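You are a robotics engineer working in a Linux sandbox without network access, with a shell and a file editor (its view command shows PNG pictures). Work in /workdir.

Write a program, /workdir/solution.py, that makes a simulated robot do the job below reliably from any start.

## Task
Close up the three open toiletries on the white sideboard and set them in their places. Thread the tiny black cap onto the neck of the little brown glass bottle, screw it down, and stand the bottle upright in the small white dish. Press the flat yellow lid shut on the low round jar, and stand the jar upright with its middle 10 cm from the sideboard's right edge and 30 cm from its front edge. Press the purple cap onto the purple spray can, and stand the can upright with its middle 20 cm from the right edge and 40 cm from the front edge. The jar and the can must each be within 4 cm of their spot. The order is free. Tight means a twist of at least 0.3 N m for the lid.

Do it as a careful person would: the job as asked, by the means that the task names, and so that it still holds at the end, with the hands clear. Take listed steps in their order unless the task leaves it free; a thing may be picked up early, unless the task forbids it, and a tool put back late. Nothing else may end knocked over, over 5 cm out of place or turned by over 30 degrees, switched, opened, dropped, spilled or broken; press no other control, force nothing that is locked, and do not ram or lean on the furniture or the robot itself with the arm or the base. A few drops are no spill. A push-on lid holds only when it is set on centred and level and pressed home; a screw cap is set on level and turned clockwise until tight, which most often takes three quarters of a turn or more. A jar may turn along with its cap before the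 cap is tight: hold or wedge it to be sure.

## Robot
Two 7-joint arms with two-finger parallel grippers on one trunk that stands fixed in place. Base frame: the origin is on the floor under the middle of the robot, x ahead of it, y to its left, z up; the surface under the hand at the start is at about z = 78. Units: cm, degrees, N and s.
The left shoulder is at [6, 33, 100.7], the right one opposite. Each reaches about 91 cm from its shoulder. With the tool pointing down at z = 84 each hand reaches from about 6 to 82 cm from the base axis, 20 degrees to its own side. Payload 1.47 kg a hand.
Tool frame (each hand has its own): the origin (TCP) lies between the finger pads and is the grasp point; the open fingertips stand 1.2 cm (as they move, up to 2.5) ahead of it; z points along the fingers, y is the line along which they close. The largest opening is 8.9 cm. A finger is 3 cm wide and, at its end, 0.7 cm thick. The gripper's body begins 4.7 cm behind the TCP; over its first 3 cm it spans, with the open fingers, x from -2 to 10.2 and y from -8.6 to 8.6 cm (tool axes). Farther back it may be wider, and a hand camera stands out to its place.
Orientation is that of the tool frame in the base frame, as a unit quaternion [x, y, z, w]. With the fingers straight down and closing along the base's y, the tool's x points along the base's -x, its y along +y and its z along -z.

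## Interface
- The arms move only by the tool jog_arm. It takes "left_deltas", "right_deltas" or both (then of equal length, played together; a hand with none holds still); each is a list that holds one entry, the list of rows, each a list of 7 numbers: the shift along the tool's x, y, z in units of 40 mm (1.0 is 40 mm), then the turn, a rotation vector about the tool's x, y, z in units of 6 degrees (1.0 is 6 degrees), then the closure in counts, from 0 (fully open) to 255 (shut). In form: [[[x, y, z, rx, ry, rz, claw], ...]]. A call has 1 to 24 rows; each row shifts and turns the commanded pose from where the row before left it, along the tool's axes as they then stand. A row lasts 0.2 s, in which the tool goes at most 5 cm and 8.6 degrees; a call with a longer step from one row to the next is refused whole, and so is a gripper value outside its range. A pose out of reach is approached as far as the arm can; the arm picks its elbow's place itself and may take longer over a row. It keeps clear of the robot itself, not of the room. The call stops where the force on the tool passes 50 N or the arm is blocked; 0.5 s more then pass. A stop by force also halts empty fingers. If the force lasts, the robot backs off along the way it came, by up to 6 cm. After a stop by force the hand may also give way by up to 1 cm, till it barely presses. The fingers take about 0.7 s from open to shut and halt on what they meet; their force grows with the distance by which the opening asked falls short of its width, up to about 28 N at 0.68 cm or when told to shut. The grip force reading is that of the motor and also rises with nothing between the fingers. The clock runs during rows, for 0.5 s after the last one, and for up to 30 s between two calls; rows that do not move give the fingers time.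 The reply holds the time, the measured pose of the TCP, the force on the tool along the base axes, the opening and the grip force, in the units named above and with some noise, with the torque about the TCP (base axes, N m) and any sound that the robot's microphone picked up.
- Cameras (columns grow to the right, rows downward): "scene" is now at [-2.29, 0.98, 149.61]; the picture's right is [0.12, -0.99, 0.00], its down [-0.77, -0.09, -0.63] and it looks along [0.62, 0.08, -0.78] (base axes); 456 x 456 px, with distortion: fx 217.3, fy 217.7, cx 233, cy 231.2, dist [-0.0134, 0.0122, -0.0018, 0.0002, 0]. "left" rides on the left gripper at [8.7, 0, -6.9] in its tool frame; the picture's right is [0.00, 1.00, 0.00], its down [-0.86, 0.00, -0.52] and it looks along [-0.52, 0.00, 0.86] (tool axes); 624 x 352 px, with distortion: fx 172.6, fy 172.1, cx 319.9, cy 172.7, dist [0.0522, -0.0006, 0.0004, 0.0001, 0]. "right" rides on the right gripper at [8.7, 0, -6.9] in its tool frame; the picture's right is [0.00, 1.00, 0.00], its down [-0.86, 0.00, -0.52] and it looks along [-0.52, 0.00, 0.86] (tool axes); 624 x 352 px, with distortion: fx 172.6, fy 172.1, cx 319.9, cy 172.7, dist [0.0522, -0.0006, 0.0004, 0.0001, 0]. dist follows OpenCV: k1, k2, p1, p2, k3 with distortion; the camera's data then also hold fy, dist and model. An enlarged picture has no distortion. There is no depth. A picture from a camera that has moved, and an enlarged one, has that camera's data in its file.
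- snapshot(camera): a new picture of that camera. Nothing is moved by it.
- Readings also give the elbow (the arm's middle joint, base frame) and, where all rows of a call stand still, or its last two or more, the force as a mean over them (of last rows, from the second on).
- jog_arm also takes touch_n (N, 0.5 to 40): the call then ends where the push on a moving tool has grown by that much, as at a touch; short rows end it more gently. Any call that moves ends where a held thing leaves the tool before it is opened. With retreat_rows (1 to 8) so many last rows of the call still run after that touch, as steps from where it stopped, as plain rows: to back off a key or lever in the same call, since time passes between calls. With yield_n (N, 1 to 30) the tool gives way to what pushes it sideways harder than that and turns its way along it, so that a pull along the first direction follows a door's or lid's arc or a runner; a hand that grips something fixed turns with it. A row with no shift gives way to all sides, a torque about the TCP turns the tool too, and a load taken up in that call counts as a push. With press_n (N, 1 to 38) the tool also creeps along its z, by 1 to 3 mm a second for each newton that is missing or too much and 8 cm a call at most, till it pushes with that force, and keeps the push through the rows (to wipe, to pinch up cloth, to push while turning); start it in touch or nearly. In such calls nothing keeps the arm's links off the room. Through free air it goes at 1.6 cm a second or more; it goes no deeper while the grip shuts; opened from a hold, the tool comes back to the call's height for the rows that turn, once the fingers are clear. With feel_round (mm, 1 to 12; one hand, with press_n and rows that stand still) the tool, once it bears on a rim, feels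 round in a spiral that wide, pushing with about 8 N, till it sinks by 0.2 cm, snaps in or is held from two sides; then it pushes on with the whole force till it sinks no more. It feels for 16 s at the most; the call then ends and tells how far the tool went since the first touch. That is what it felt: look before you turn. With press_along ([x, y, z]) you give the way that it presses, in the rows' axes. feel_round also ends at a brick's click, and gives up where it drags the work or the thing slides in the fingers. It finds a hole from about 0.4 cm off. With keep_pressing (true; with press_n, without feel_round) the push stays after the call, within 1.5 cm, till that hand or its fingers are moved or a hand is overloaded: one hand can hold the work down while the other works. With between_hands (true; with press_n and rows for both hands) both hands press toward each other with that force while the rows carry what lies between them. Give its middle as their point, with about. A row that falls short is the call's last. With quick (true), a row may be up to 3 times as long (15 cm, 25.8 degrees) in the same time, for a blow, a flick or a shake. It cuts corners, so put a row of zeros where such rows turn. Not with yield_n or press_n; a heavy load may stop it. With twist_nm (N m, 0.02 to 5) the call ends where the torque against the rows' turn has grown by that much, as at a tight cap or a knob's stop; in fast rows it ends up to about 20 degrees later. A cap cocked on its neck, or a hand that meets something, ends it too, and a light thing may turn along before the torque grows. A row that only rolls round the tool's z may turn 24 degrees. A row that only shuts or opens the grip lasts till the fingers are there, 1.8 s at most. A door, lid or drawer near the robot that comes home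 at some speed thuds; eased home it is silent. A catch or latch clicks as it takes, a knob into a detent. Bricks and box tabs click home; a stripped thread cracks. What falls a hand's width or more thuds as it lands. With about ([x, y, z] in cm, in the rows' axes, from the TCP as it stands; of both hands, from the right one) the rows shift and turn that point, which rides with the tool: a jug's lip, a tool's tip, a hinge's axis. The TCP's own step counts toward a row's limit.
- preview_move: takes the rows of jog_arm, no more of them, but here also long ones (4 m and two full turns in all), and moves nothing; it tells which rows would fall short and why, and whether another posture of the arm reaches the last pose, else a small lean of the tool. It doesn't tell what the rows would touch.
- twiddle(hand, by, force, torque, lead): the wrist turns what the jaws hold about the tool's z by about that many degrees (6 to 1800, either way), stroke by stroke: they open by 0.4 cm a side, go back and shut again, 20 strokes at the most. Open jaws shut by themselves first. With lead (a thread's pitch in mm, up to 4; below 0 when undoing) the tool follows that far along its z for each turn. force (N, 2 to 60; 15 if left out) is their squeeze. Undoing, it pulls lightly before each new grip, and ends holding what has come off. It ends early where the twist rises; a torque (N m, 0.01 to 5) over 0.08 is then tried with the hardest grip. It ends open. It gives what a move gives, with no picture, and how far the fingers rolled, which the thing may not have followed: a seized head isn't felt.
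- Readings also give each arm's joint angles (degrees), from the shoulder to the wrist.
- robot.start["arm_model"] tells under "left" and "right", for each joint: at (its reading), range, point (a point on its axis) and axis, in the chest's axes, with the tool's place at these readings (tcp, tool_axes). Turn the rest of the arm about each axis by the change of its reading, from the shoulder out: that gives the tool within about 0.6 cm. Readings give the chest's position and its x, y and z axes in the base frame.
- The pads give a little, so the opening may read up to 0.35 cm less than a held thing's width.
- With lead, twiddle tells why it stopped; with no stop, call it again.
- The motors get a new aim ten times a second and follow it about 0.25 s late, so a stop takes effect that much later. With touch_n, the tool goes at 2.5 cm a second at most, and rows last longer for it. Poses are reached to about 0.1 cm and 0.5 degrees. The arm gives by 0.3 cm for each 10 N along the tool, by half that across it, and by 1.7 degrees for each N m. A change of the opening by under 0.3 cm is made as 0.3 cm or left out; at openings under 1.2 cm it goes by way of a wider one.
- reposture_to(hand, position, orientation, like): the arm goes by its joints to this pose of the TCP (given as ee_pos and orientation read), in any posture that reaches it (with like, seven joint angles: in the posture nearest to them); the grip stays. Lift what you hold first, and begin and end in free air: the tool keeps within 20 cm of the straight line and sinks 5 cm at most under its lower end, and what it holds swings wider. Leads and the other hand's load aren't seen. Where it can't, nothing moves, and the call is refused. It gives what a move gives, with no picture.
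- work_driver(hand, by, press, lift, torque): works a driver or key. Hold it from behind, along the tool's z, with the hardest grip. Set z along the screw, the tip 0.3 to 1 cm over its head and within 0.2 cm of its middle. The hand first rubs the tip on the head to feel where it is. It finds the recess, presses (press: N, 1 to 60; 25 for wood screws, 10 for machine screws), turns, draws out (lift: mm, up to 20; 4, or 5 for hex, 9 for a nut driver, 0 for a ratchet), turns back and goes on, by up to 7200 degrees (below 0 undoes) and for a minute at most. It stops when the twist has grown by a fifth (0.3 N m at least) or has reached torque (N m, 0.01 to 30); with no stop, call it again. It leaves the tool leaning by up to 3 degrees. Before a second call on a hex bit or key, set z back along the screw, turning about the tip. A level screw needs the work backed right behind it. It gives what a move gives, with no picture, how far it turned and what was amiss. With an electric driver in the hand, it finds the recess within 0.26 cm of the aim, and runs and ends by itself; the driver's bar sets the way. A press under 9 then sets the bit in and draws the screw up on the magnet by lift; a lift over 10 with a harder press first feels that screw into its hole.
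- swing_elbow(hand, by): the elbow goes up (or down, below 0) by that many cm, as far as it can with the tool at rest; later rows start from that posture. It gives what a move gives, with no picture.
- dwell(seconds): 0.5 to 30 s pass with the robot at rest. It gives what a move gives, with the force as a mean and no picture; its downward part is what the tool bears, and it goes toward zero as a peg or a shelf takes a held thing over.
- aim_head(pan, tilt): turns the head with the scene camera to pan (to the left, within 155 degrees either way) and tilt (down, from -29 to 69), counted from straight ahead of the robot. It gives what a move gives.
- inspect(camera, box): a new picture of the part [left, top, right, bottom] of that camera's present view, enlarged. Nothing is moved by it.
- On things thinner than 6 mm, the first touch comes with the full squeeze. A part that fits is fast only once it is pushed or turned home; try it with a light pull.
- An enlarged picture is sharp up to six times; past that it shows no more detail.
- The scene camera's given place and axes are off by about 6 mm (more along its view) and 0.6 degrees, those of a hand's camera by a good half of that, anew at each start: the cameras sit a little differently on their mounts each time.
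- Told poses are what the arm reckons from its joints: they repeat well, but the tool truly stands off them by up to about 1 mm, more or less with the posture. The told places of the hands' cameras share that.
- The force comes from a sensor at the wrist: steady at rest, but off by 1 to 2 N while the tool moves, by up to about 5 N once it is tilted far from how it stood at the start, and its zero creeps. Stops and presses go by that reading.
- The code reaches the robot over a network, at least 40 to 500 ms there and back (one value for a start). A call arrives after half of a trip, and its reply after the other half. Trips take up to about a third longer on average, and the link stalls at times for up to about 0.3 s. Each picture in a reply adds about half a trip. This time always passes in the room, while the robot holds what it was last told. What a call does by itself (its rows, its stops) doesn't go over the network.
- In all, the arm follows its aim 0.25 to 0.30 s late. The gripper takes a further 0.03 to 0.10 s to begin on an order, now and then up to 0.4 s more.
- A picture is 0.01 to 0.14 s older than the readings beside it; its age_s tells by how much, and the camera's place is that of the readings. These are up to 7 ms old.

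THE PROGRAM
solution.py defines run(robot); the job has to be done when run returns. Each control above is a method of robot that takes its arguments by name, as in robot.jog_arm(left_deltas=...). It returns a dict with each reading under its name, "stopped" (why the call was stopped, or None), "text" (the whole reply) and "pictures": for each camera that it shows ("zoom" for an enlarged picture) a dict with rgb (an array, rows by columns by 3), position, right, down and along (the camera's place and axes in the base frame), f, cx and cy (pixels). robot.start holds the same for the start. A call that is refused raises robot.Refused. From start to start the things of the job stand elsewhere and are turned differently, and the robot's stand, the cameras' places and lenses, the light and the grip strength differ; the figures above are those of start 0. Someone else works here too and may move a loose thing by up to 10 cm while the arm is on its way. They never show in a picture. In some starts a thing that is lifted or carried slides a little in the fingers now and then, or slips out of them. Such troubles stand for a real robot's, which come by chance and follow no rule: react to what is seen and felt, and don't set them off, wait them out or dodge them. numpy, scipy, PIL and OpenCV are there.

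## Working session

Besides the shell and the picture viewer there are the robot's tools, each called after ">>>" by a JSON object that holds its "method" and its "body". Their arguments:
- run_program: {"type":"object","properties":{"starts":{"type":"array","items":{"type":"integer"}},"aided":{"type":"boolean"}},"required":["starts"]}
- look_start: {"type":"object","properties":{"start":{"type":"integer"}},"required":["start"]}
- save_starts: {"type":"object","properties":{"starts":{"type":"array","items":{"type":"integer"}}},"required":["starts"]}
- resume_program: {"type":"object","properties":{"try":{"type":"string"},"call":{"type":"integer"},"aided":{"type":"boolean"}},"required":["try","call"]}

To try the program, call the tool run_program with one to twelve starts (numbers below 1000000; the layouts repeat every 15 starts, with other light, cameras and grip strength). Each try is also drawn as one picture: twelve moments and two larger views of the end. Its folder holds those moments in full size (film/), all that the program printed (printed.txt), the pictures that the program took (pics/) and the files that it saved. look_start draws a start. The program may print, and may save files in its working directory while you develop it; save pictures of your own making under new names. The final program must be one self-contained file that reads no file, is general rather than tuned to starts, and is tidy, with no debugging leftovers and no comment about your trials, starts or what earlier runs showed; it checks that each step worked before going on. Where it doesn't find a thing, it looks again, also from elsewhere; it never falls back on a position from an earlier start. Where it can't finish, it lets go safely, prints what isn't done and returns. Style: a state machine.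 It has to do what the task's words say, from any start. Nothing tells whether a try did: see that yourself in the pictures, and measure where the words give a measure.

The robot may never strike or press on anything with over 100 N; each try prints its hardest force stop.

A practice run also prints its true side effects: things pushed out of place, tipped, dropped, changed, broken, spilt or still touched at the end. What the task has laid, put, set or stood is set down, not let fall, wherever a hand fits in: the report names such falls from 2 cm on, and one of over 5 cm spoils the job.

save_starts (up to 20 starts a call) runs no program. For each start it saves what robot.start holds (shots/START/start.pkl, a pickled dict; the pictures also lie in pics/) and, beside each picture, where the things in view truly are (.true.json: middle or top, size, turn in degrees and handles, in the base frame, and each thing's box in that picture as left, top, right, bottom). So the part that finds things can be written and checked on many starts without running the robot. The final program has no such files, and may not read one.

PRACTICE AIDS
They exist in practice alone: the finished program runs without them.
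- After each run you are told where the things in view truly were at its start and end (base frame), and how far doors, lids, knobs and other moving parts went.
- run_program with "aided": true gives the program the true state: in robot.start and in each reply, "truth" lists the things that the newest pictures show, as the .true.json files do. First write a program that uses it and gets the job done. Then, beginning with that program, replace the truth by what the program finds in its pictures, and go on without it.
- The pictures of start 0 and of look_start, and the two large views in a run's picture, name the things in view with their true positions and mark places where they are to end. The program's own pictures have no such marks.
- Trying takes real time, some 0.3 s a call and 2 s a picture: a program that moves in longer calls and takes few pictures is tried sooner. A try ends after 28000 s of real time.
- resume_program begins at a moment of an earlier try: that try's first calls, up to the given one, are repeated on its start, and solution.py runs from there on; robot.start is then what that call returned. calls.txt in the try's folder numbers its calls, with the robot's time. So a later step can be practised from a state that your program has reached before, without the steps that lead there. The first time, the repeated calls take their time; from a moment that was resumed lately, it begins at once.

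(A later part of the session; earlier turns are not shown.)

```bash
cd /workdir && ls dev dev/parts && wc -l dev/parts/* && cat dev/build.sh && cat dev/parts/p0_head.py dev/parts/p1_things.py dev/parts/p2_arm.py
```

```text
dev:
build.sh
e1.py
e10.py
e11.py
e12.py
e13.py
e2.py
e3.py
e4.py
e5.py
e6.py
e7.py
e8.py
e9.py
ed.py
grid.py
jt.py
kin.py
lg.sh
lib0.py
looks0.py
mounts.pkl
par.sh
parts
parts_truth
parts_v1
summ.py
t_anch.py
t_cal.py
t_diff.py
t_edge.py
t_false.py
t_glob.py
t_h.py
t_heat.py
t_hold.py
t_hold2.py
t_kin.py
t_kin2.py
t_lie.py
t_loc.py
t_mouth.py
t_mouth2.py
t_mouth3.py
t_moved.py
t_neck.py
t_off.py
t_over.py
t_pale.py
t_pk.py
t_plan.py
t_pose.py
t_purp.py
t_purp2.py
t_rel.py
t_show.py
t_sight.py
t_slide.py
t_survey.py
t_top.py
t_tune.py
t_v.py
tile.py
tile2.py
vlib.py
x2.sh
xb.sh

dev/parts:
i1.py
i2.py
i3.py
i4.py
i5.py
i5a.py
p0_head.py
p1_things.py
p2_arm.py
p3a_vision.py
p3b_looks.py
p3c_eyes.py
p4_plan.py
p5_job.py
p6_debug.py
p7_debug.py
x1.py
x2.py
x3.py
x_base.py
    9 dev/parts/i1.py
    1 dev/parts/i2.py
   18 dev/parts/i3.py
    8 dev/parts/i4.py
   37 dev/parts/i5.py
   18 dev/parts/i5a.py
   28 dev/parts/p0_head.py
  108 dev/parts/p1_things.py
  252 dev/parts/p2_arm.py
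  162 dev/parts/p3a_vision.py
   22 dev/parts/p3b_looks.py
  247 dev/parts/p3c_eyes.py
  322 dev/parts/p4_plan.py
  429 dev/parts/p5_job.py
   21 dev/parts/p6_debug.py
   79 dev/parts/p7_debug.py
   14 dev/parts/x1.py
   18 dev/parts/x2.py
   16 dev/parts/x3.py
    6 dev/parts/x_base.py
 1815 total
#!/bin/bash
cd /workdir/dev/parts
CORE="p0_head.py p1_things.py p2_arm.py p3a_vision.py p3b_looks.py p3c_eyes.py p4_plan.py p5_job.py"
case $1 in
 debug) cat $CORE p6_debug.py p7_debug.py $2 > /workdir/solution.py;;
 final) cat $CORE > /workdir/solution.py;;
esac
python -m py_compile /workdir/solution.py && wc -l /workdir/solution.py
"""Closes the bottle, the jar and the spray can on the sideboard and stands them in their places.

A state machine (class Job) picks the next step that can be done, looks at the thing again just before
touching it, and checks every step by sight, sound or feel.  Units: cm, degrees, N; base frame.
"""
import enum
import functools
import itertools
import math
from dataclasses import dataclass, replace

import cv2
import numpy as np
from scipy import ndimage, optimize
from scipy.spatial.transform import Rotation

TOP = 78.0                  # height of the sideboard's top
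TRAVEL_Z = TOP + 22.0       # an empty hand at this height clears everything on it
SPOTS = {"jar": (30.0, 10.0), "can": (40.0, 20.0)}      # from the front edge, from the right edge
LID_OF = {"jar": "yellow lid", "can": "purple cap", "bottle": "black cap"}
UPRIGHT, UPSIDE_DOWN = (0.0, 0.0, 1.0), (0.0, 0.0, -1.0)
UP = np.array(UPRIGHT)


class Trouble(Exception):
    """A step did not go as expected."""


# ---------------------------------------------------------------------------------------------- things

@dataclass(frozen=True)
class Shape:
    """A round thing standing upright."""
    radius: float
    height: float
    width: float            # between the pads, where it is gripped
    grip: float             # height of the fingertips over its foot when it is gripped from above

    def outline(self, foot, margin=0.0):
        angles = np.linspace(0, 2 * np.pi, 16, endpoint=False)
        ring = (self.radius + margin) * np.stack([np.cos(angles), np.sin(angles), 0 * angles], 1)
        return foot + np.vstack([ring, ring + self.height * UP])

    def on_its_side(self):
        """The upright cylinder that encloses the thing when it lies."""
        return Shape(math.hypot(self.radius, self.height / 2), 2 * self.radius, self.width, 0.3)


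SHAPES = {
    "yellow lid": Shape(3.6, 1.0, 7.2, 0.15),
    "purple cap": Shape(2.4, 4.3, 4.7, 1.0),
    "black cap": Shape(1.2, 1.8, 2.35, 0.25),
    "jar": Shape(3.2, 4.9, 6.4, 2.2),
    "can": Shape(2.4, 15.4, 4.8, 9.8),
    "bottle": Shape(1.6, 8.0, 3.15, 2.6),
    "dish": Shape(5.5, 2.4, 11.0, 0.0),
    "closed jar": Shape(3.6, 5.3, 7.2, 2.6),
    "closed can": Shape(2.4, 16.6, 4.8, 10.8),
    "closed bottle": Shape(1.6, 8.4, 3.15, 2.8),
}
SEAT = {"jar": 4.3, "can": 12.3, "bottle": 6.6}     # height of the lid's lower edge when it is home
DISH_FLOOR = 0.8


@dataclass(eq=False)
class Thing:
    name: str
    xy: np.ndarray = None       # where its middle was last seen or put
    foot: float = TOP
    axis: tuple = UPRIGHT       # the way from its own foot to its top
    lost: bool = True
    doubtful: bool = False      # it may have toppled
    closed: bool = False        # of a container: its lid is on it,
    fast: bool = False          # the lid is pressed home or screwed tight,
    placed: bool = False        # and it stands in its place
    setbacks: int = 0           # steps with it that went wrong

    @property
    def kind(self):
        return "closed " + self.name if self.closed else self.name

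    @property
    def upright(self):
        return self.axis[2] > 0.5

    @property
    def lying(self):
        return abs(self.axis[2]) < 0.5

    @property
    def bearing(self):
        """Where the top of a lying thing points."""
        return math.degrees(math.atan2(self.axis[1], self.axis[0]))

    @property
    def shape(self):
        return SHAPES[self.kind].on_its_side() if self.lying else SHAPES[self.kind]

    @property
    def base(self):
        return np.array([*self.xy, self.foot])

    @property
    def middle(self):
        return self.base + self.shape.height / 2 * UP


def level(bearing):
    """The axis of a thing that lies with its top toward this bearing."""
    return math.cos(math.radians(bearing)), math.sin(math.radians(bearing)), 0.0


def separate(things):
    """All things but the lids that are on their containers."""
    used = [lid for name, lid in LID_OF.items() if things[name].closed]
    return [thing for name, thing in things.items() if name not in used]


@dataclass
class Board:
    """The sideboard's top."""
    corner: np.ndarray          # the front right one
    inward: np.ndarray          # from the front edge to the back
    depth: float = 66.0

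    @property
    def axes(self):
        return np.array([self.inward, [-self.inward[1], self.inward[0]]])

    def spot(self, from_front, from_right):
        return self.corner + np.array([from_front, from_right]) @ self.axes

    def local(self, xy):
        return (np.asarray(xy) - self.corner) @ self.axes.T


# ------------------------------------------------------------------------------------------------ arms

FULL_OPENING = 8.87
SHUT = 255


@dataclass(frozen=True)
class Pose:
    """A tool pose: fingers down, leant by tilt about their closing line, then turned by yaw about z."""
    pos: np.ndarray
    yaw: float
    tilt: float = 0.0

    @property
    def axes(self):
        cy, sy, ct, st = (f(math.radians(a)) for a in (self.yaw, self.tilt) for f in (math.cos, math.sin))
        return np.array([[-cy * ct, -sy, cy * st], [-sy * ct, cy, sy * st], [-st, 0.0, -ct]])

    def moved(self, shift):
        return replace(self, pos=self.pos + shift)

    def at_height(self, z):
        return replace(self, pos=np.array([*self.pos[:2], z]))

    def bringing(self, held_at, point):
        """The pose, turned like this one, that brings held_at (in tool axes) to the point."""
        return replace(self, pos=point - self.axes @ held_at)

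    def toward(self, other, share):
        return Pose(*(a + (b - a) * share for a, b in
                      ((self.pos, other.pos), (self.yaw, other.yaw), (self.tilt, other.tilt))))


def tip_reach(opening):
    """How far the fingertips stand ahead of the TCP."""
    return float(np.interp(opening, [0, 1.9, 3.3, 4.7, 6.1, 7.5, 8.87], [2.45, 2.54, 2.48, 2.36, 2.09, 1.73, 1.21]))


def box_points(xs, ys, zs):
    grid = [np.linspace(a, b, max(2, math.ceil((b - a) / 1.5) + 1)) for a, b in (xs, ys, zs)]
    points = np.array(list(itertools.product(*grid)))
    return points[np.any((points == points.min(0)) | (points == points.max(0)), axis=1)]


PALM = box_points((-2.4, 2.4), (-5.4, 5.4), (-8.0, -4.8))
HAND_BODY = np.vstack([box_points((-2.9, 2.9), (-5.4, 5.4), (-8.0, -4.6)),
                       box_points((-3.8, 3.8), (-5.2, 5.2), (-14.5, -9.5)),
                       box_points((-3.8, 3.8), (-4.5, 4.5), (-28.0, -16.0))[::3],
                       box_points((-5.4, -4.0), (-2.0, 2.0), (-11.6, -7.4)),
                       box_points((7.4, 11.1), (-1.4, 1.4), (-9.4, -5.8)),
                       box_points((4.5, 6.5), (-0.5, 0.5), (-11.0, -9.0))])


@functools.cache
def finger_points(opening):
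    inner, tip, knee = opening / 2, tip_reach(opening), 5.6 + 0.34 * opening
    finger = np.vstack([box_points((-1.5, 1.5), (inner, inner + 0.7), (tip - 1.3, tip)),
                        box_points((-1.5, 1.5), (inner, inner + 1.5), (tip - 5.5, tip - 1.3)),
                        [(x, inner + 1.5 + s * (knee - inner - 1.5), tip - 3.3 - s * 3.6)
                         for x in (-1.2, 1.2) for s in (0.33, 0.67, 1.0)]])
    return finger, finger * [1, -1, 1]


class Link:
    """The robot, with its newest readings and the sounds heard since they were last cleared."""

    def __init__(self, robot):
        self.robot = robot
        self.reading = robot.start
        self.heard = ""

    def call(self, control, **arguments):
        try:
            reply = getattr(self.robot, control)(**arguments)
        except self.robot.Refused as refusal:
            raise Trouble(f"{control} was refused: {refusal}") from None
        if "left_ee_pos" in reply:
            self.reading = reply
        self.heard += " " + str(reply.get("heard", ""))
        return reply


class Arm:
    """One arm.  Keeps the pose last commanded, since jog_arm takes steps from there."""

    WRIST_BACK, WRIST_OFFSET, LONGEST = 24.7, 7.6, 64.0
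    PLAIN_POSTURE = [0.0, -39.0, 0.0, 127.0, 0.0, 91.0, 0.0]

    def __init__(self, link, side):
        self.link, self.side = link, side
        self.sign = 1 if side == "left" else -1
        start = link.robot.start
        self.shoulder = np.array(start["chest position"]) + start["arm_model"][side]["point"][0]
        self.claw = 0
        self.held = None            # the Thing in the fingers
        self.held_at = None         # the middle of its foot, in tool axes,
        self.held_tilt = 0.0        # and the tilt at which that foot is level
        self.aim_pos, self.aim_axes = self.measured()
        self.pose = Pose(self.aim_pos, 0.0)
        self.adopt_reading()
        spin = self.read("joint angles")[6] + 180
        self.pose = replace(self.pose, yaw=self.pose.yaw + 360 * round(
            (self.bearing(self.aim_pos) + self.sign * spin - self.pose.yaw) / 360))

    def read(self, name):
        return self.link.reading[f"{self.side}_{name}"]

    def measured(self):
        return np.array(self.read("ee_pos"), float), Rotation.from_quat(self.read("orientation")).as_matrix()

    def solids(self):
        """The fingers and the palm, each as a cloud of points."""
        pos, axes = self.measured()
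        return [pos + part @ axes.T for part in (*finger_points(round(self.read("opening") + 0.4, 1)), PALM)]

    def held_foot(self):
        pos, axes = self.measured()
        return pos + axes @ self.held_at

    def adopt_reading(self):
        """Takes the measured pose for the commanded one, as the robot does after a stop."""
        self.aim_pos, self.aim_axes = self.measured()
        axes = self.aim_axes
        yaw = math.degrees(math.atan2(-axes[0, 1], axes[1, 1]))
        yaw += 360 * round((self.pose.yaw - yaw) / 360)
        self.pose = Pose(self.aim_pos, yaw, math.degrees(math.atan2(-axes[2, 0], -axes[2, 2])))

    def bearing(self, pos):
        return math.degrees(math.atan2(pos[1] - self.shoulder[1], pos[0] - self.shoulder[0]))

    def pose_at(self, pos, spin, tilt=0.0):
        """The pose whose last joint is spin degrees from where the camera faces the arm's own shoulder."""
        return Pose(np.array(pos, float), self.bearing(pos) + self.sign * spin, tilt)

    def wrist(self, pose):
        """Where the forearm ends when the tool has this pose."""
        along = pose.axes[:, 2]
        back = pose.pos - self.WRIST_BACK * along
        inward = self.shoulder - back - (self.shoulder - back) @ along * along
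        return back + self.WRIST_OFFSET * inward / np.linalg.norm(inward)

    def stretch(self, pose):
        return float(np.linalg.norm(self.wrist(pose) - self.shoulder))

    def reaches(self, pose):
        return 24.0 < self.stretch(pose) < self.LONGEST

    def within_reach(self, pose):
        """The pose, drawn toward the shoulder as far as it has to be."""
        while self.stretch(pose) > self.LONGEST - 2.0:
            pose = pose.moved(0.02 * (self.shoulder - pose.pos) * [1, 1, 0])
        return pose

    def jog(self, rows, **options):
        return self.link.call("jog_arm", **{f"{self.side}_deltas": [rows]}, **options)

    def move(self, *path, step=4.0, turn=8.0, **options):
        """Goes through the poses in straight lines.  True if a stop that was asked for ended the move."""
        poses, last = [], self.pose
        for pose in path:
            swing = math.hypot(pose.yaw - last.yaw, pose.tilt - last.tilt)
            count = math.ceil(max(np.linalg.norm(pose.pos - last.pos) / step, swing / turn) - 1e-3)
            poses += [last.toward(pose, (i + 1) / count) for i in range(count)]
            last = pose
        for first in range(0, len(poses), 24):
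            rows, pos, axes = [], self.aim_pos, self.aim_axes
            for pose in poses[first:first + 24]:
                spin = Rotation.from_matrix(axes.T @ pose.axes).as_rotvec(degrees=True)
                rows.append([*(axes.T @ (pose.pos - pos) / 4.0).tolist(), *(spin / 6.0).tolist(), self.claw])
                pos, axes = pose.pos, pose.axes
            stopped = self.jog(rows, **options)["stopped"]
            self.pose, self.aim_pos, self.aim_axes = pose, pos, axes
            give = 0.05 * np.linalg.norm(self.read("wrist_force"))
            astray = np.linalg.norm(self.measured()[0] - pos) > 1.0 + give
            if stopped or astray:
                self.adopt_reading()
            self.check_hold()
            if stopped and "asked" in stopped:
                return True
            if stopped or astray:
                raise Trouble(f"the {self.side} arm did not get there: {stopped or 'it fell short'}")
        return False

    def settle(self, pose):
        """Goes to a pose in free air, and makes up for what it missed."""
        self.move(pose, step=2.0)
        if np.linalg.norm(self.measured()[0] - pose.pos) > 0.05:
            self.adopt_reading()
            self.move(pose)

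    def rise(self, by):
        self.move(self.pose.moved(by * UP), step=2.0)

    def feel_round(self, force):
        self.jog([[0.0] * 6 + [self.claw]] * 3, press_n=force, feel_round=3)
        self.adopt_reading()
        self.check_hold()

    def load(self):
        """The downward force on the tool at rest; only its changes mean anything."""
        self.jog([[0.0] * 6 + [self.claw]] * 5)
        return -self.read("mean force")[2]

    def set_claw(self, claw):
        self.claw = claw
        self.jog([[0.0] * 6 + [claw]])

    def open_to(self, opening):
        self.held = None
        self.set_claw(int(np.clip(round(SHUT * (1 - opening / FULL_OPENING)), 0, SHUT)))

    def grip(self, thing):
        self.set_claw(SHUT)
        if abs(self.read("opening") - thing.shape.width) > 0.35:
            raise Trouble(f"the fingers closed to {self.read('opening')} cm on the {thing.name}")
        pos, axes = self.measured()
        self.held, self.held_at, self.held_tilt = thing, (thing.base - pos) @ axes * [1, 0, 1], self.pose.tilt

    def check_hold(self):
        if self.held and self.read("opening") < self.held.shape.width / 2:
            thing, self.held = self.held, None
            thing.xy, thing.lost, thing.doubtful = self.held_foot()[:2], True, True
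            raise Trouble(f"the {thing.name} left the fingers")

    def travel(self, goal):
        """Up, across and down.  The hand turns at the end that is nearer its shoulder."""
        here = self.pose.at_height(max(self.pose.pos[2], TRAVEL_Z))
        there = goal.at_height(max(goal.pos[2], TRAVEL_Z))
        nearer = np.linalg.norm(here.pos - self.shoulder) < np.linalg.norm(there.pos - self.shoulder)
        middle = here.toward(there, 0.3 if nearer else 0.7)
        turned = there if nearer else here
        self.move(here, replace(turned, pos=middle.pos), there, goal)

    def park(self):
        """Goes out of the way, and into the plain posture if the elbow has wandered."""
        rest = self.pose_at(self.shoulder + [27.0, 6.0 * self.sign, 10.0], 180.0, self.held_tilt if self.held else 0.0)
        rest = rest.moved(self.WRIST_BACK * rest.axes[:, 2] * [1, 1, 0])
        if np.linalg.norm(self.pose.pos - rest.pos) > 2:
            self.travel(rest)
        if not self.held and np.abs(np.array(self.read("joint angles")) - self.PLAIN_POSTURE).max() > 45:
            self.reposture(rest, self.PLAIN_POSTURE)

    def reposture(self, pose, joints):
        self.link.call("reposture_to", hand=self.side, position=pose.pos.tolist(), like=joints,
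                       orientation=Rotation.from_matrix(pose.axes).as_quat().tolist())
        self.pose = pose
        self.adopt_reading()

    def raise_elbow(self):
        if self.read("elbow")[2] < self.shoulder[2] + 12.0:
            self.link.call("swing_elbow", hand=self.side, by=20.0)
```

```bash
cd /workdir && cat dev/parts/p3a_vision.py dev/parts/p3b_looks.py dev/parts/p3c_eyes.py
```

```text
# ---------------------------------------------------------------------------------------------- vision

@dataclass(frozen=True)
class Look:
    """How a round thing looks: its profile (radius, height) from the foot up, and circles drawn on it.

    Each edge names the cue in which it shows and the usual step of that cue from outside to inside;
    a step of either sign is written with the cue "any"."""
    profile: tuple              # (radius, height, cue, step); the cue holds from this corner to the next
    rings: tuple = ()           # (radius, height, cue, step)
    mouth: tuple = ()           # rings that show from below only
    pale: bool = False          # it is never dark inside
    axis: tuple = UPRIGHT

    def raised(self, by):
        return Look(*(tuple((r, z + by, *edge) for r, z, *edge in part) for part in (self.profile, self.rings)))

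    def under(self, lid):
        """This thing with the lid on it."""
        seat = lid.profile[0][1]
        return Look(tuple(corner for corner in self.profile if corner[1] < seat) + lid.profile,
                    tuple(ring for ring in self.rings if ring[1] < seat) + lid.rings)

    @property
    def height(self):
        return self.profile[-1][1] if self.axis[2] else 2 * max(corner[0] for corner in self.profile)

    def edges(self, eye):
        """Points, outward normals, cues and steps of the edges seen from the eye; 0 is under the thing's middle."""
        across = np.cross(UP, self.axis) if self.axis[2] == 0 else np.array([0.0, 1.0, 0.0])
        own_axes = np.array([np.cross(across, self.axis), across, self.axis])
        foot = (self.height * UP - self.profile[-1][1] * own_axes[2]) / 2
        points, normals, cues, steps = self.upright_edges(own_axes @ (eye - foot))
        return foot + points @ own_axes, normals @ own_axes, cues, steps

    def upright_edges(self, eye):
        radii, heights = np.array([corner[:2] for corner in self.profile]).T
        away, bearing = max(math.hypot(*eye[:2]), 1e-6), math.atan2(eye[1], eye[0])
        corners = np.array([(0.0, heights[0]), *zip(radii, heights), (0.0, heights[-1])])
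        slopes = np.diff(corners, axis=0)
        rows = []

        def circle(radius):
            count = int(12 + 10 * radius)
            return (np.arange(count) + 0.5) * 2 * np.pi / count

        def facing(i, angles):
            return slopes[i, 1] * (away * np.cos(angles) - corners[i, 0]) > slopes[i, 0] * (eye[2] - corners[i, 1])

        for radius, z, *edge in self.rings + (self.mouth if eye[2] < 0 else ()):
            rows += [(radius, z, a, 0.0, 0.0, 1.0, *edge) for a in circle(radius)]
        for i, (radius, z, *edge) in enumerate(self.profile):
            angles = circle(radius)
            rows += [(radius, z, a, 0.0, 0.0, -1.0, *edge) for a in angles[facing(i, angles) != facing(i + 1, angles)]]
            dr, dz = slopes[i + 1]
            grazing = (radius + dr / dz * (eye[2] - z)) / away if dz > 0.3 else 2.0
            if abs(grazing) < 1:
                count = math.ceil(dz * away / np.linalg.norm(eye) / 0.5)
                rows += [(radius + s * dr, z + s * dz, side * math.acos(grazing), dr, dz, -1.0, *edge)
                         for s in (np.arange(count) + 0.5) / count for side in (-1, 1)]
        r, z, angle, dr, dz, drawn, cues, steps = (np.array(column) for column in zip(*rows))
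        radial = np.stack([np.cos(angle + bearing), np.sin(angle + bearing), 0 * angle], 1)
        points = r[:, None] * radial + z[:, None] * UP
        tangents = np.where(dz[:, None] > 0, dr[:, None] * radial + dz[:, None] * UP, np.cross(UP, radial))
        sight = eye - points
        sight /= np.linalg.norm(sight, axis=1, keepdims=True)
        normals = np.cross(tangents, sight)
        inside = np.where(drawn > 0, z, np.clip(z, heights[0] + 0.4, heights[-1] - 0.4))[:, None] * UP
        normals *= (np.sign(np.sum(normals * (points - inside), 1)) / np.linalg.norm(normals, axis=1))[:, None]
        ray = points[:, None] + np.arange(0.25, 18.0, 0.25)[:, None] * sight[:, None]
        solid = np.interp(ray[..., 2], heights, radii, left=0, right=0) - 0.08
        seen = ~np.any(np.hypot(ray[..., 0], ray[..., 1]) < solid, axis=1) & (cues != "")
        return points[seen], normals[seen], cues[seen], steps[seen]


class Picture:
    """An undistorted picture with its camera, as cues that do not depend on the light."""

    def __init__(self, rgb, eye, axes, focal, centre, white):
        self.eye, self.axes, self.focal, self.centre = eye, axes, focal, centre
        red, green, blue = np.moveaxis(rgb / white, 2, 0).astype(np.float32)
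        level = (red + green + blue) / 3 + 0.1
        self.cues = {"bright": np.log(level), "warm": (red - blue) / level,
                     "purple": ((red + blue) / 2 - green) / level}
        self.cues["any"] = self.cues["bright"]
        self.cues["plum"] = self.cues["purple"] - 0.25 * self.cues["bright"]
        self.hidden = np.zeros(rgb.shape[:2], np.float32)
        self.slopes = {}

    def project(self, points):
        local = (points - self.eye) @ self.axes.T
        return self.centre + self.focal * local[..., :2] / np.maximum(local[..., 2:], 0.5)

    def soft(self, cue, blur):
        return cv2.GaussianBlur(self.cues[cue], (0, 0), blur)

    def hide(self, solids):
        """From now on, leaves out of account what these clouds of points cover."""
        self.hidden[:] = 0
        for points in solids:
            cv2.fillConvexPoly(self.hidden, cv2.convexHull(self.project(points).round().astype(np.int32)), 1.0)

    @staticmethod
    def sample(image, pixels, outside=0.0):
        return cv2.remap(image, pixels.astype(np.float32), None, cv2.INTER_LINEAR, borderValue=outside)

    def slope(self, cue, blur):
        """The cue's gradient, scaled so that it gives the height of a sharp step."""
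        if (cue, blur) not in self.slopes:
            gradient = np.dstack(np.gradient(self.soft(cue, blur))[::-1])
            self.slopes[cue, blur] = gradient * np.float32(2.5 * math.hypot(blur, 0.8))
        return self.slopes[cue, blur]

    def match(self, look, feet, grain):
        """For each of some points close together, how well a thing standing there fits (0 to 1)."""
        middle = feet.mean(0)
        points, normals, cues, steps = look.edges(self.eye - middle)
        ends = self.project(middle + points + 0.01 * np.array([normals, np.cross(normals, self.eye - middle - points)]))
        across, along = ends - self.project(middle + points)
        blur = 2 ** (round(2 * math.log2(max(60 * grain * np.median(np.linalg.norm(across, axis=1)), 0.8))) / 2)
        along /= np.linalg.norm(along, axis=1, keepdims=True)
        inward = along[:, ::-1] * [1, -1]
        inward *= -np.sign(np.sum(inward * across, 1, keepdims=True))
        pixels = self.project(feet[:, None] + points)
        shown = 1 - self.sample(self.hidden, pixels, 1.0)
        fit = np.zeros(shown.shape)
        for cue in set(cues):
            own = cues == cue
            slope = self.sample(self.slope(cue, blur), pixels[:, own])
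            rise, skew = np.sum(slope * inward[own], 2), np.sum(slope * along[own], 2)
            rise = np.abs(rise) if cue == "any" else rise * np.sign(steps[own])
            rise = np.maximum(rise - np.abs(skew), 0)
            fit[:, own] = rise / (rise + np.abs(steps[own]) / 2)
        if look.pale:
            inside = self.project(feet[:, None] + (points + points.mean(0)) / 2)
            dark = (self.sample(self.cues["bright"], inside) < -0.6) * (1 - self.sample(self.hidden, inside))
            fit[dark.mean(1) > 0.45] = 0
        return np.sum(fit * shown, 1) / np.maximum(shown.sum(1), 0.7 * len(points))

    def refine(self, look, foot, reach, ways=np.eye(3)[:2], finest=0.02, others=()):
        """(fit, foot) of the best fit in this and the other pictures, within reach of the foot along the ways."""
        grain, count = min(reach / 3, 0.3), max(3, math.ceil(reach / 0.3))
        while True:
            grid = np.array(list(itertools.product(range(-count, count + 1), repeat=len(ways))))
            feet = foot + grain * grid @ ways
            fits = np.mean([picture.match(look, feet, max(grain, 0.05)) for picture in (self, *others)], 0)
            foot = feet[np.argmax(fits)]
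            if grain <= finest:
                return float(fits.max()), foot
            grain, count = grain / 2, 3

    def locate(self, look, foot, reach, slack=2.0, finest=0.02):
        """Like refine, but with the range left free at the end, so that the fit cannot cling to one side."""
        top = look.height * UP
        _, rough = self.refine(look, foot, reach, finest=0.15)
        ray = rough + top - self.eye
        ways = np.array([(1, 0, 0), (0, 1, 0), slack * ray / np.linalg.norm(ray)])
        fit, found = self.refine(look, rough, 0.36, ways, finest=finest)
        ray = found + top - self.eye
        return fit, found + ray * (foot[2] - found[2]) / ray[2]


LOOKS = {
    "yellow lid": Look(((3.5, 0.0, "warm", 0.6), (3.57, 0.85, "warm", 0.8), (3.45, 0.95, "warm", 0.8)),
                       ((2.58, 0.9, "bright", -0.5), (2.25, 0.9, "bright", 0.8))),
    "purple cap": Look(((2.38, 0.0, "plum", 0.45), (2.31, 3.92, "plum", 0.45), (2.1, 4.3, "plum", 0.45)),
                       mouth=((2.25, 0.0, "bright", -0.6),)),
    "black cap": Look(((1.15, 0.0, "bright", -0.8), (1.14, 1.68, "bright", -0.8), (1.01, 1.8, "bright", -0.8)),
                      mouth=((0.93, 0.0, "bright", -0.5),)),
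    "jar": Look(((3.1, 0.0, "any", 0.15), (3.2, 4.9, "any", 0.1)),
                ((3.08, 4.95, "bright", -0.15), (3.15, 4.9, "warm", 0.1), (3.0, 3.5, "warm", 0.1)), pale=True),
    "can": Look(((2.4, 0.0, "any", 0.3), (2.38, 12.1, "any", 0.2), (1.45, 13.9, "", 0), (1.45, 14.4, "", 0),
                 (0.75, 14.41, "", 0), (0.75, 15.3, "", 0)),
                ((1.6, 14.28, "bright", -0.4), (0.85, 15.0, "bright", 0.4), (2.35, 12.0, "purple", -0.15))),
    "bottle": Look(((1.6, 0.0, "any", 0.2), (1.6, 4.6, "bright", -0.3), (0.9, 5.7, "warm", 0.2),
                    (0.95, 7.7, "", 0), (0.85, 8.0, "", 0)),
                   ((0.88, 8.0, "bright", -0.4), (0.65, 8.0, "bright", 0.4), (1.55, 4.45, "warm", 0.2))),
    "neck": Look(((0.95, 6.3, "", 0), (0.95, 6.4, "warm", 0.2), (0.95, 7.92, "warm", 0.2), (0.9, 8.02, "warm", 0.2)),
                 ((0.62, 8.02, "bright", 0.4),)),
    "dish": Look(((3.0, 0.0, "any", 0.1), (5.52, 2.25, "warm", 0.1), (5.45, 2.4, "warm", 0.1)), pale=True),
}
LOOKS.update({"closed " + name: LOOKS[name].under(LOOKS[lid].raised(SEAT[name])) for name, lid in LID_OF.items()})


SEARCH_ORDER = ("yellow lid", "purple cap", "can", "bottle", "jar", "dish", "black cap")    # the plainest first
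# The least fit that counts as a find: in a search, and close up where the thing is expected.
SURE = {"yellow lid": (0.36, 0.33), "purple cap": (0.43, 0.3), "black cap": (0.53, 0.36), "jar": (0.45, 0.34),
        "can": (0.34, 0.2), "bottle": (0.38, 0.32), "neck": (0.33, 0.31), "dish": (0.45, 0.3),
        "closed jar": (0.38, 0.33), "closed can": (0.38, 0.27), "closed bottle": (0.44, 0.27)}


def look_of(thing):
    return replace(LOOKS[thing.kind], axis=thing.axis)


def best_fit(variants, pictures, feet, reach):
    """(fit, variant) of the variant of a thing that fits the pictures best, put where it does."""
    fit, foot, variant = max(((*pictures[0].refine(look_of(variant), foot, reach, finest=0.08, others=pictures[1:]),
                               variant) for variant in variants for foot in feet), key=lambda found: found[0])
    return fit, replace(variant, xy=foot[:2])


def told_pose(view):
    axes = Rotation.from_matrix([view["right"], view["down"], view["along"]]).as_matrix()
    return np.array(view["position"], float), axes


def corrected(eye, axes, error):
    """A camera's pose, shifted and turned by the six numbers of its mount's error."""
    return eye + error[:3] @ axes, Rotation.from_rotvec(error[3:], degrees=True).as_matrix() @ axes


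class Camera:
    """Takes enlarged pictures.  view is one of its full pictures, carrier() the pose of what bears it."""

    def __init__(self, link, name, view, carrier=lambda: (np.zeros(3), np.eye(3))):
        self.link, self.name, self.carrier = link, name, carrier
        (pos, axes), (eye, own_axes) = carrier(), told_pose(view)
        self.eye, self.axes = (eye - pos) @ axes, own_axes @ axes
        self.lens = np.array([[view["f"], 0, view["cx"]], [0, view.get("fy", view["f"]), view["cy"]], [0, 0, 1.0]])
        self.distortion = np.array(view.get("dist", np.zeros(5)), float)
        self.size = np.array(view["rgb"].shape[1::-1])
        self.error = np.zeros(6)
        self.white = None           # the colour of the sideboard, which fills most of its first picture

    def shoot(self, points):
        """A picture that takes in these points."""
        pos, axes = self.carrier()
        local = ((points - pos) @ axes - self.eye) @ self.axes.T
        rays = np.c_[np.clip(local[:, :2] / np.maximum(local[:, 2:], 0.5), -2.5, 2.5), np.ones(len(local))]
        pixels = cv2.projectPoints(rays, np.zeros(3), np.zeros(3), self.lens, self.distortion)[0][:, 0]
        low = np.clip(pixels.min(0), 0, self.size - 20)
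        box = [int(edge) for edge in (*low, *np.clip(pixels.max(0), low + 20, self.size))]
        view = self.link.call("inspect", camera=self.name, box=box)["pictures"]["zoom"]
        if self.white is None:
            colours = view["rgb"].reshape(-1, 3)
            ranked = colours[np.argsort(colours.sum(1))]
            self.white = np.median(ranked[len(ranked) // 2:len(ranked) * 9 // 10], 0)
        return Picture(view["rgb"], *corrected(*told_pose(view), self.error), view["f"],
                       np.array([view["cx"], view["cy"]]), self.white)


class Eyes:
    """Finds the things: all at once with the head's camera, and exactly with those on the hands."""

    IN_FRONT = np.array([(x, y, TOP) for x in (28.0, 105.0) for y in (-42.0, 42.0)])
    LID_TOP = 0.95 * UP

    def __init__(self, link, arms, things):
        self.things = things
        self.hands = {arm: Camera(link, arm.side, link.robot.start["pictures"][arm.side], arm.measured)
                      for arm in arms}
        link.call("aim_head", pan=0, tilt=52)
        self.head = Camera(link, "scene", link.call("snapshot", camera="scene")["pictures"]["scene"])
        self.overview = self.board = None

    def standing(self):
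        return [thing for thing in separate(self.things) if all(thing is not arm.held for arm in self.hands)]

    def in_the_way(self, wanted, arm=None):
        """Outlines of the other things, and of what is on the arm that bears the camera."""
        solids = [thing.shape.outline(thing.base, 0.3) for thing in self.standing()
                  if not (thing.lost or thing.doubtful or thing is wanted or thing.name == "dish")]
        if arm:
            solids += arm.solids() + ([arm.held.shape.outline(arm.held_foot())] if arm.held else [])
        return solids

    def variants(self, thing):
        """All ways in which the thing may stand or lie; a container may also have lost or caught its lid."""
        shape = SHAPES[thing.kind]
        axes = [UPRIGHT, UPSIDE_DOWN] if LOOKS[thing.kind].mouth else [UPRIGHT]
        axes += [level(bearing) for bearing in range(0, 360, 15) if shape.height > shape.radius]
        variants = [replace(thing, axis=axis) for axis in axes]
        lid = self.things.get(LID_OF.get(thing.name))
        if thing.closed or lid in self.standing() and lid.doubtful:
            variants.append(replace(thing, axis=UPRIGHT, closed=not thing.closed))
        return variants

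    def search(self, picture, thing, middles, arm=None):
        """Looks for the thing within 6 cm of the middles, and notes whether and where it is found."""
        picture.hide(self.in_the_way(thing, arm))
        feet = [np.array([*xy, thing.foot]) for xy in middles]
        fit, found = best_fit([thing], [picture], feet, 6.0)
        if fit < SURE[found.kind][0] and thing.doubtful:
            fit, found = best_fit(self.variants(thing), [picture], feet, 6.0)
        if fit >= SURE[found.kind][0] and (thing.lost or np.linalg.norm(found.xy - thing.xy) > 1.3):
            thing.xy, thing.axis = found.xy, found.axis
        thing.lost = fit < SURE[found.kind][0]

    def survey(self):
        """Brings all things up to date from the head's camera."""
        self.overview = picture = self.head.shoot(self.IN_FRONT)
        self.board = self.find_board(picture)
        everywhere = [self.board.spot(a, b) for a in range(7, 60, 12) for b in range(7, 90, 12)]
        for thing in self.standing():
            if not thing.lost:
                self.search(picture, thing, [thing.xy])
        for thing in self.standing():
            if thing.lost:
                self.search(picture, thing, everywhere)

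    @staticmethod
    def find_board(picture):
        def edge(start, outward):
            """Where the bright top ends for good, on the way outward from the start."""
            way = np.array([*start, TOP]) + np.arange(0, 70, 0.1)[:, None] * outward
            strip = way[:, None] + np.linspace(-9, 9, 19)[:, None] * np.cross(UP, outward)
            level = np.percentile(picture.sample(picture.cues["bright"], picture.project(strip), -1.0), 75, axis=1)
            beyond = np.lib.stride_tricks.sliding_window_view(level[10:], 90).max(1)
            drops = np.flatnonzero(level[:len(beyond)] - beyond > 0.25)
            if not len(drops):
                raise Trouble("an edge of the sideboard is not to be seen")
            return way[drops[0] + 10, :2]

        front = edge((65.0, -10.0), (-1, 0, 0))
        near, far = (edge((front[0] + ahead, 0.0), (0, -1, 0)) for ahead in (12.0, 48.0))
        inward = (far - near) / np.linalg.norm(far - near)
        return Board(near + (front - near) @ inward * inward, inward)

    def clutter(self):
        """Low cylinders (x, y, radius, top) over all that is coloured or dark and is no known thing."""
        picture, board = self.overview, self.board
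        picture.hide([thing.shape.outline(thing.base + lift * UP, 1.8)
                      for thing in self.standing() if not thing.lost for lift in (0.0, 1.0)])
        bright, warm, purple = (picture.soft(cue, 1.5) for cue in ("bright", "warm", "purple"))
        odd = ((np.hypot(warm, purple) > 0.12) | (bright < -0.75)) * (1 - picture.hidden)
        cells = np.array([board.spot(a, b) for a in np.arange(3, board.depth - 2, 2) for b in range(3, 100, 2)])
        within = np.array([(x, y, TOP) for x in (-0.7, 0, 0.7) for y in (-0.7, 0, 0.7)])
        share = picture.sample(odd, picture.project(np.c_[cells, np.zeros(len(cells))][:, None] + within)).mean(1)
        return np.array([(*xy, 1.5, TOP + 4.8) for xy in cells[share > 0.25]]).reshape(-1, 4)

    def look_out(self, arm, xy, things):
        """Looks for the things round this point with the hand's camera."""
        picture = self.hands[arm].shoot(Shape(16.0, 6.0, 0.0, 0.0).outline(np.array([*xy, TOP])))
        for thing in things:
            self.search(picture, thing, [xy + (a, b) for a in (-6, 6) for b in (-6, 6)], arm)

    def close_up(self, arm, thing, reach):
        picture = self.hands[arm].shoot(thing.shape.outline(thing.base, 2 * reach))
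        picture.hide(self.in_the_way(thing, arm))
        return picture

    def sight(self, arm, thing, reach, part=None):
        """Measures where a thing stands that is expected within reach of its known place."""
        look = LOOKS[part] if part else look_of(thing)
        fit, foot = self.close_up(arm, thing, reach).locate(look, thing.base, reach)
        if fit < SURE[part or thing.kind][1]:
            thing.lost = thing.doubtful = True
            raise Trouble(f"the {thing.name} is not where it was expected")
        thing.xy = foot[:2]

    def find_pose(self, thing, pictures):
        """Finds out from pictures of all its sides whether the thing is there, how it lies, and if its lid is on."""
        fit, found = best_fit(self.variants(thing), pictures, [thing.base], 3.0)
        if found.lying:
            turned = [replace(found, axis=level(found.bearing + turn)) for turn in np.arange(-9, 10, 1.5)]
            fit, found = best_fit(turned, pictures, [found.base], 0.45)
        thing.lost = thing.doubtful = fit < SURE[found.kind][1]
        if thing.lost:
            return
        if found.closed != thing.closed:
            lid = self.things[LID_OF[thing.name]]
            lid.xy, lid.axis, lid.lost, lid.doubtful, thing.fast = found.xy, UPRIGHT, True, True, False
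        thing.xy, thing.axis, thing.closed = found.xy, found.axis, found.closed

    def glance(self, arm, thing):
        """Brings a thing's place up to date if it shows past the hand and its load."""
        picture = self.close_up(arm, thing, 6.0)
        for reach, sure in zip((1.5, 11.0), reversed(SURE[thing.kind])):
            fit, foot = picture.refine(LOOKS[thing.kind], thing.base, reach, finest=0.08)
            if fit >= sure:
                thing.xy = foot[:2]
                return

    def watch_held(self, arm):
        """Sees how far the held thing has slid down in the fingers, and tells the arm."""
        thing, foot = arm.held, arm.held_foot()
        picture = self.hands[arm].shoot(np.vstack([thing.shape.outline(foot - down * UP, 1.0) for down in (0, 2)]))
        picture.hide(arm.solids())
        slides = np.arange(-0.3, 3.5, 0.15)
        play = np.array([(x, y, 0.0) for x in (-0.12, 0, 0.12) for y in (-0.12, 0, 0.12)])
        fits = np.array([picture.match(LOOKS[thing.kind], foot - slide * UP + play, 0.12).max() for slide in slides])
        if fits.max() < fits[slides < 0.4].max() + 0.035:
            return 0.0
        slide = float(slides[np.argmax(fits)])
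        arm.held_at = arm.held_at - slide * UP @ arm.measured()[1]
        return slide

    def bearing_of_lid(self, arm, reach):
        """The camera's pose and, in its axes, the way to the top of the yellow lid; or None."""
        lid = self.things["yellow lid"]
        picture = self.close_up(arm, lid, reach)
        picture.hide(arm.solids())
        fit, foot = picture.locate(LOOKS[lid.kind], lid.base, reach, slack=5.0, finest=0.005)
        if fit < SURE[lid.kind][0]:
            return None
        lid.xy = foot[:2]
        return picture.eye, picture.axes, picture.axes @ (foot + self.LID_TOP - picture.eye)

    def calibrate_hand(self, arm, bearings):
        """Finds the error of the camera's mount for which all bearings of the yellow lid meet on the sideboard."""
        lid = self.things["yellow lid"]
        if len(bearings) < 6:
            lid.lost = True
            raise Trouble("the yellow lid is not where it was expected")

        def misfits(guess):
            rows = []
            for eye, axes, seen in bearings:
                eye, axes = corrected(eye, axes, guess[:6])
                due = axes @ (np.array([*guess[6:], TOP]) + self.LID_TOP - eye)
                rows += list(np.cross(due, seen) / np.linalg.norm(seen) / 0.03)
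            return np.array([*rows, *guess[:6] / 0.45])

        best = optimize.least_squares(misfits, [*np.zeros(6), *lid.xy], loss="soft_l1", f_scale=2).x
        if np.sqrt(np.mean(misfits(best)[:-6] ** 2)) > 3.0:
            raise Trouble("the views of the yellow lid do not agree")
        self.hands[arm].error += best[:6]
        lid.xy = best[6:]

    def calibrate_head(self):
        """Turns the head's camera so that it sees the yellow lid where the hands have found it."""
        lid = self.things["yellow lid"]
        picture = self.head.shoot(self.IN_FRONT)
        fit, foot = picture.refine(LOOKS[lid.kind], lid.base, 4.0)
        if fit < SURE[lid.kind][0]:
            raise Trouble("the yellow lid is not where it was expected")
        true, seen = (picture.axes @ (point - picture.eye) for point in (lid.base, foot))
        self.head.error[3:] += np.degrees(np.cross(true, seen) / (true @ seen))
```

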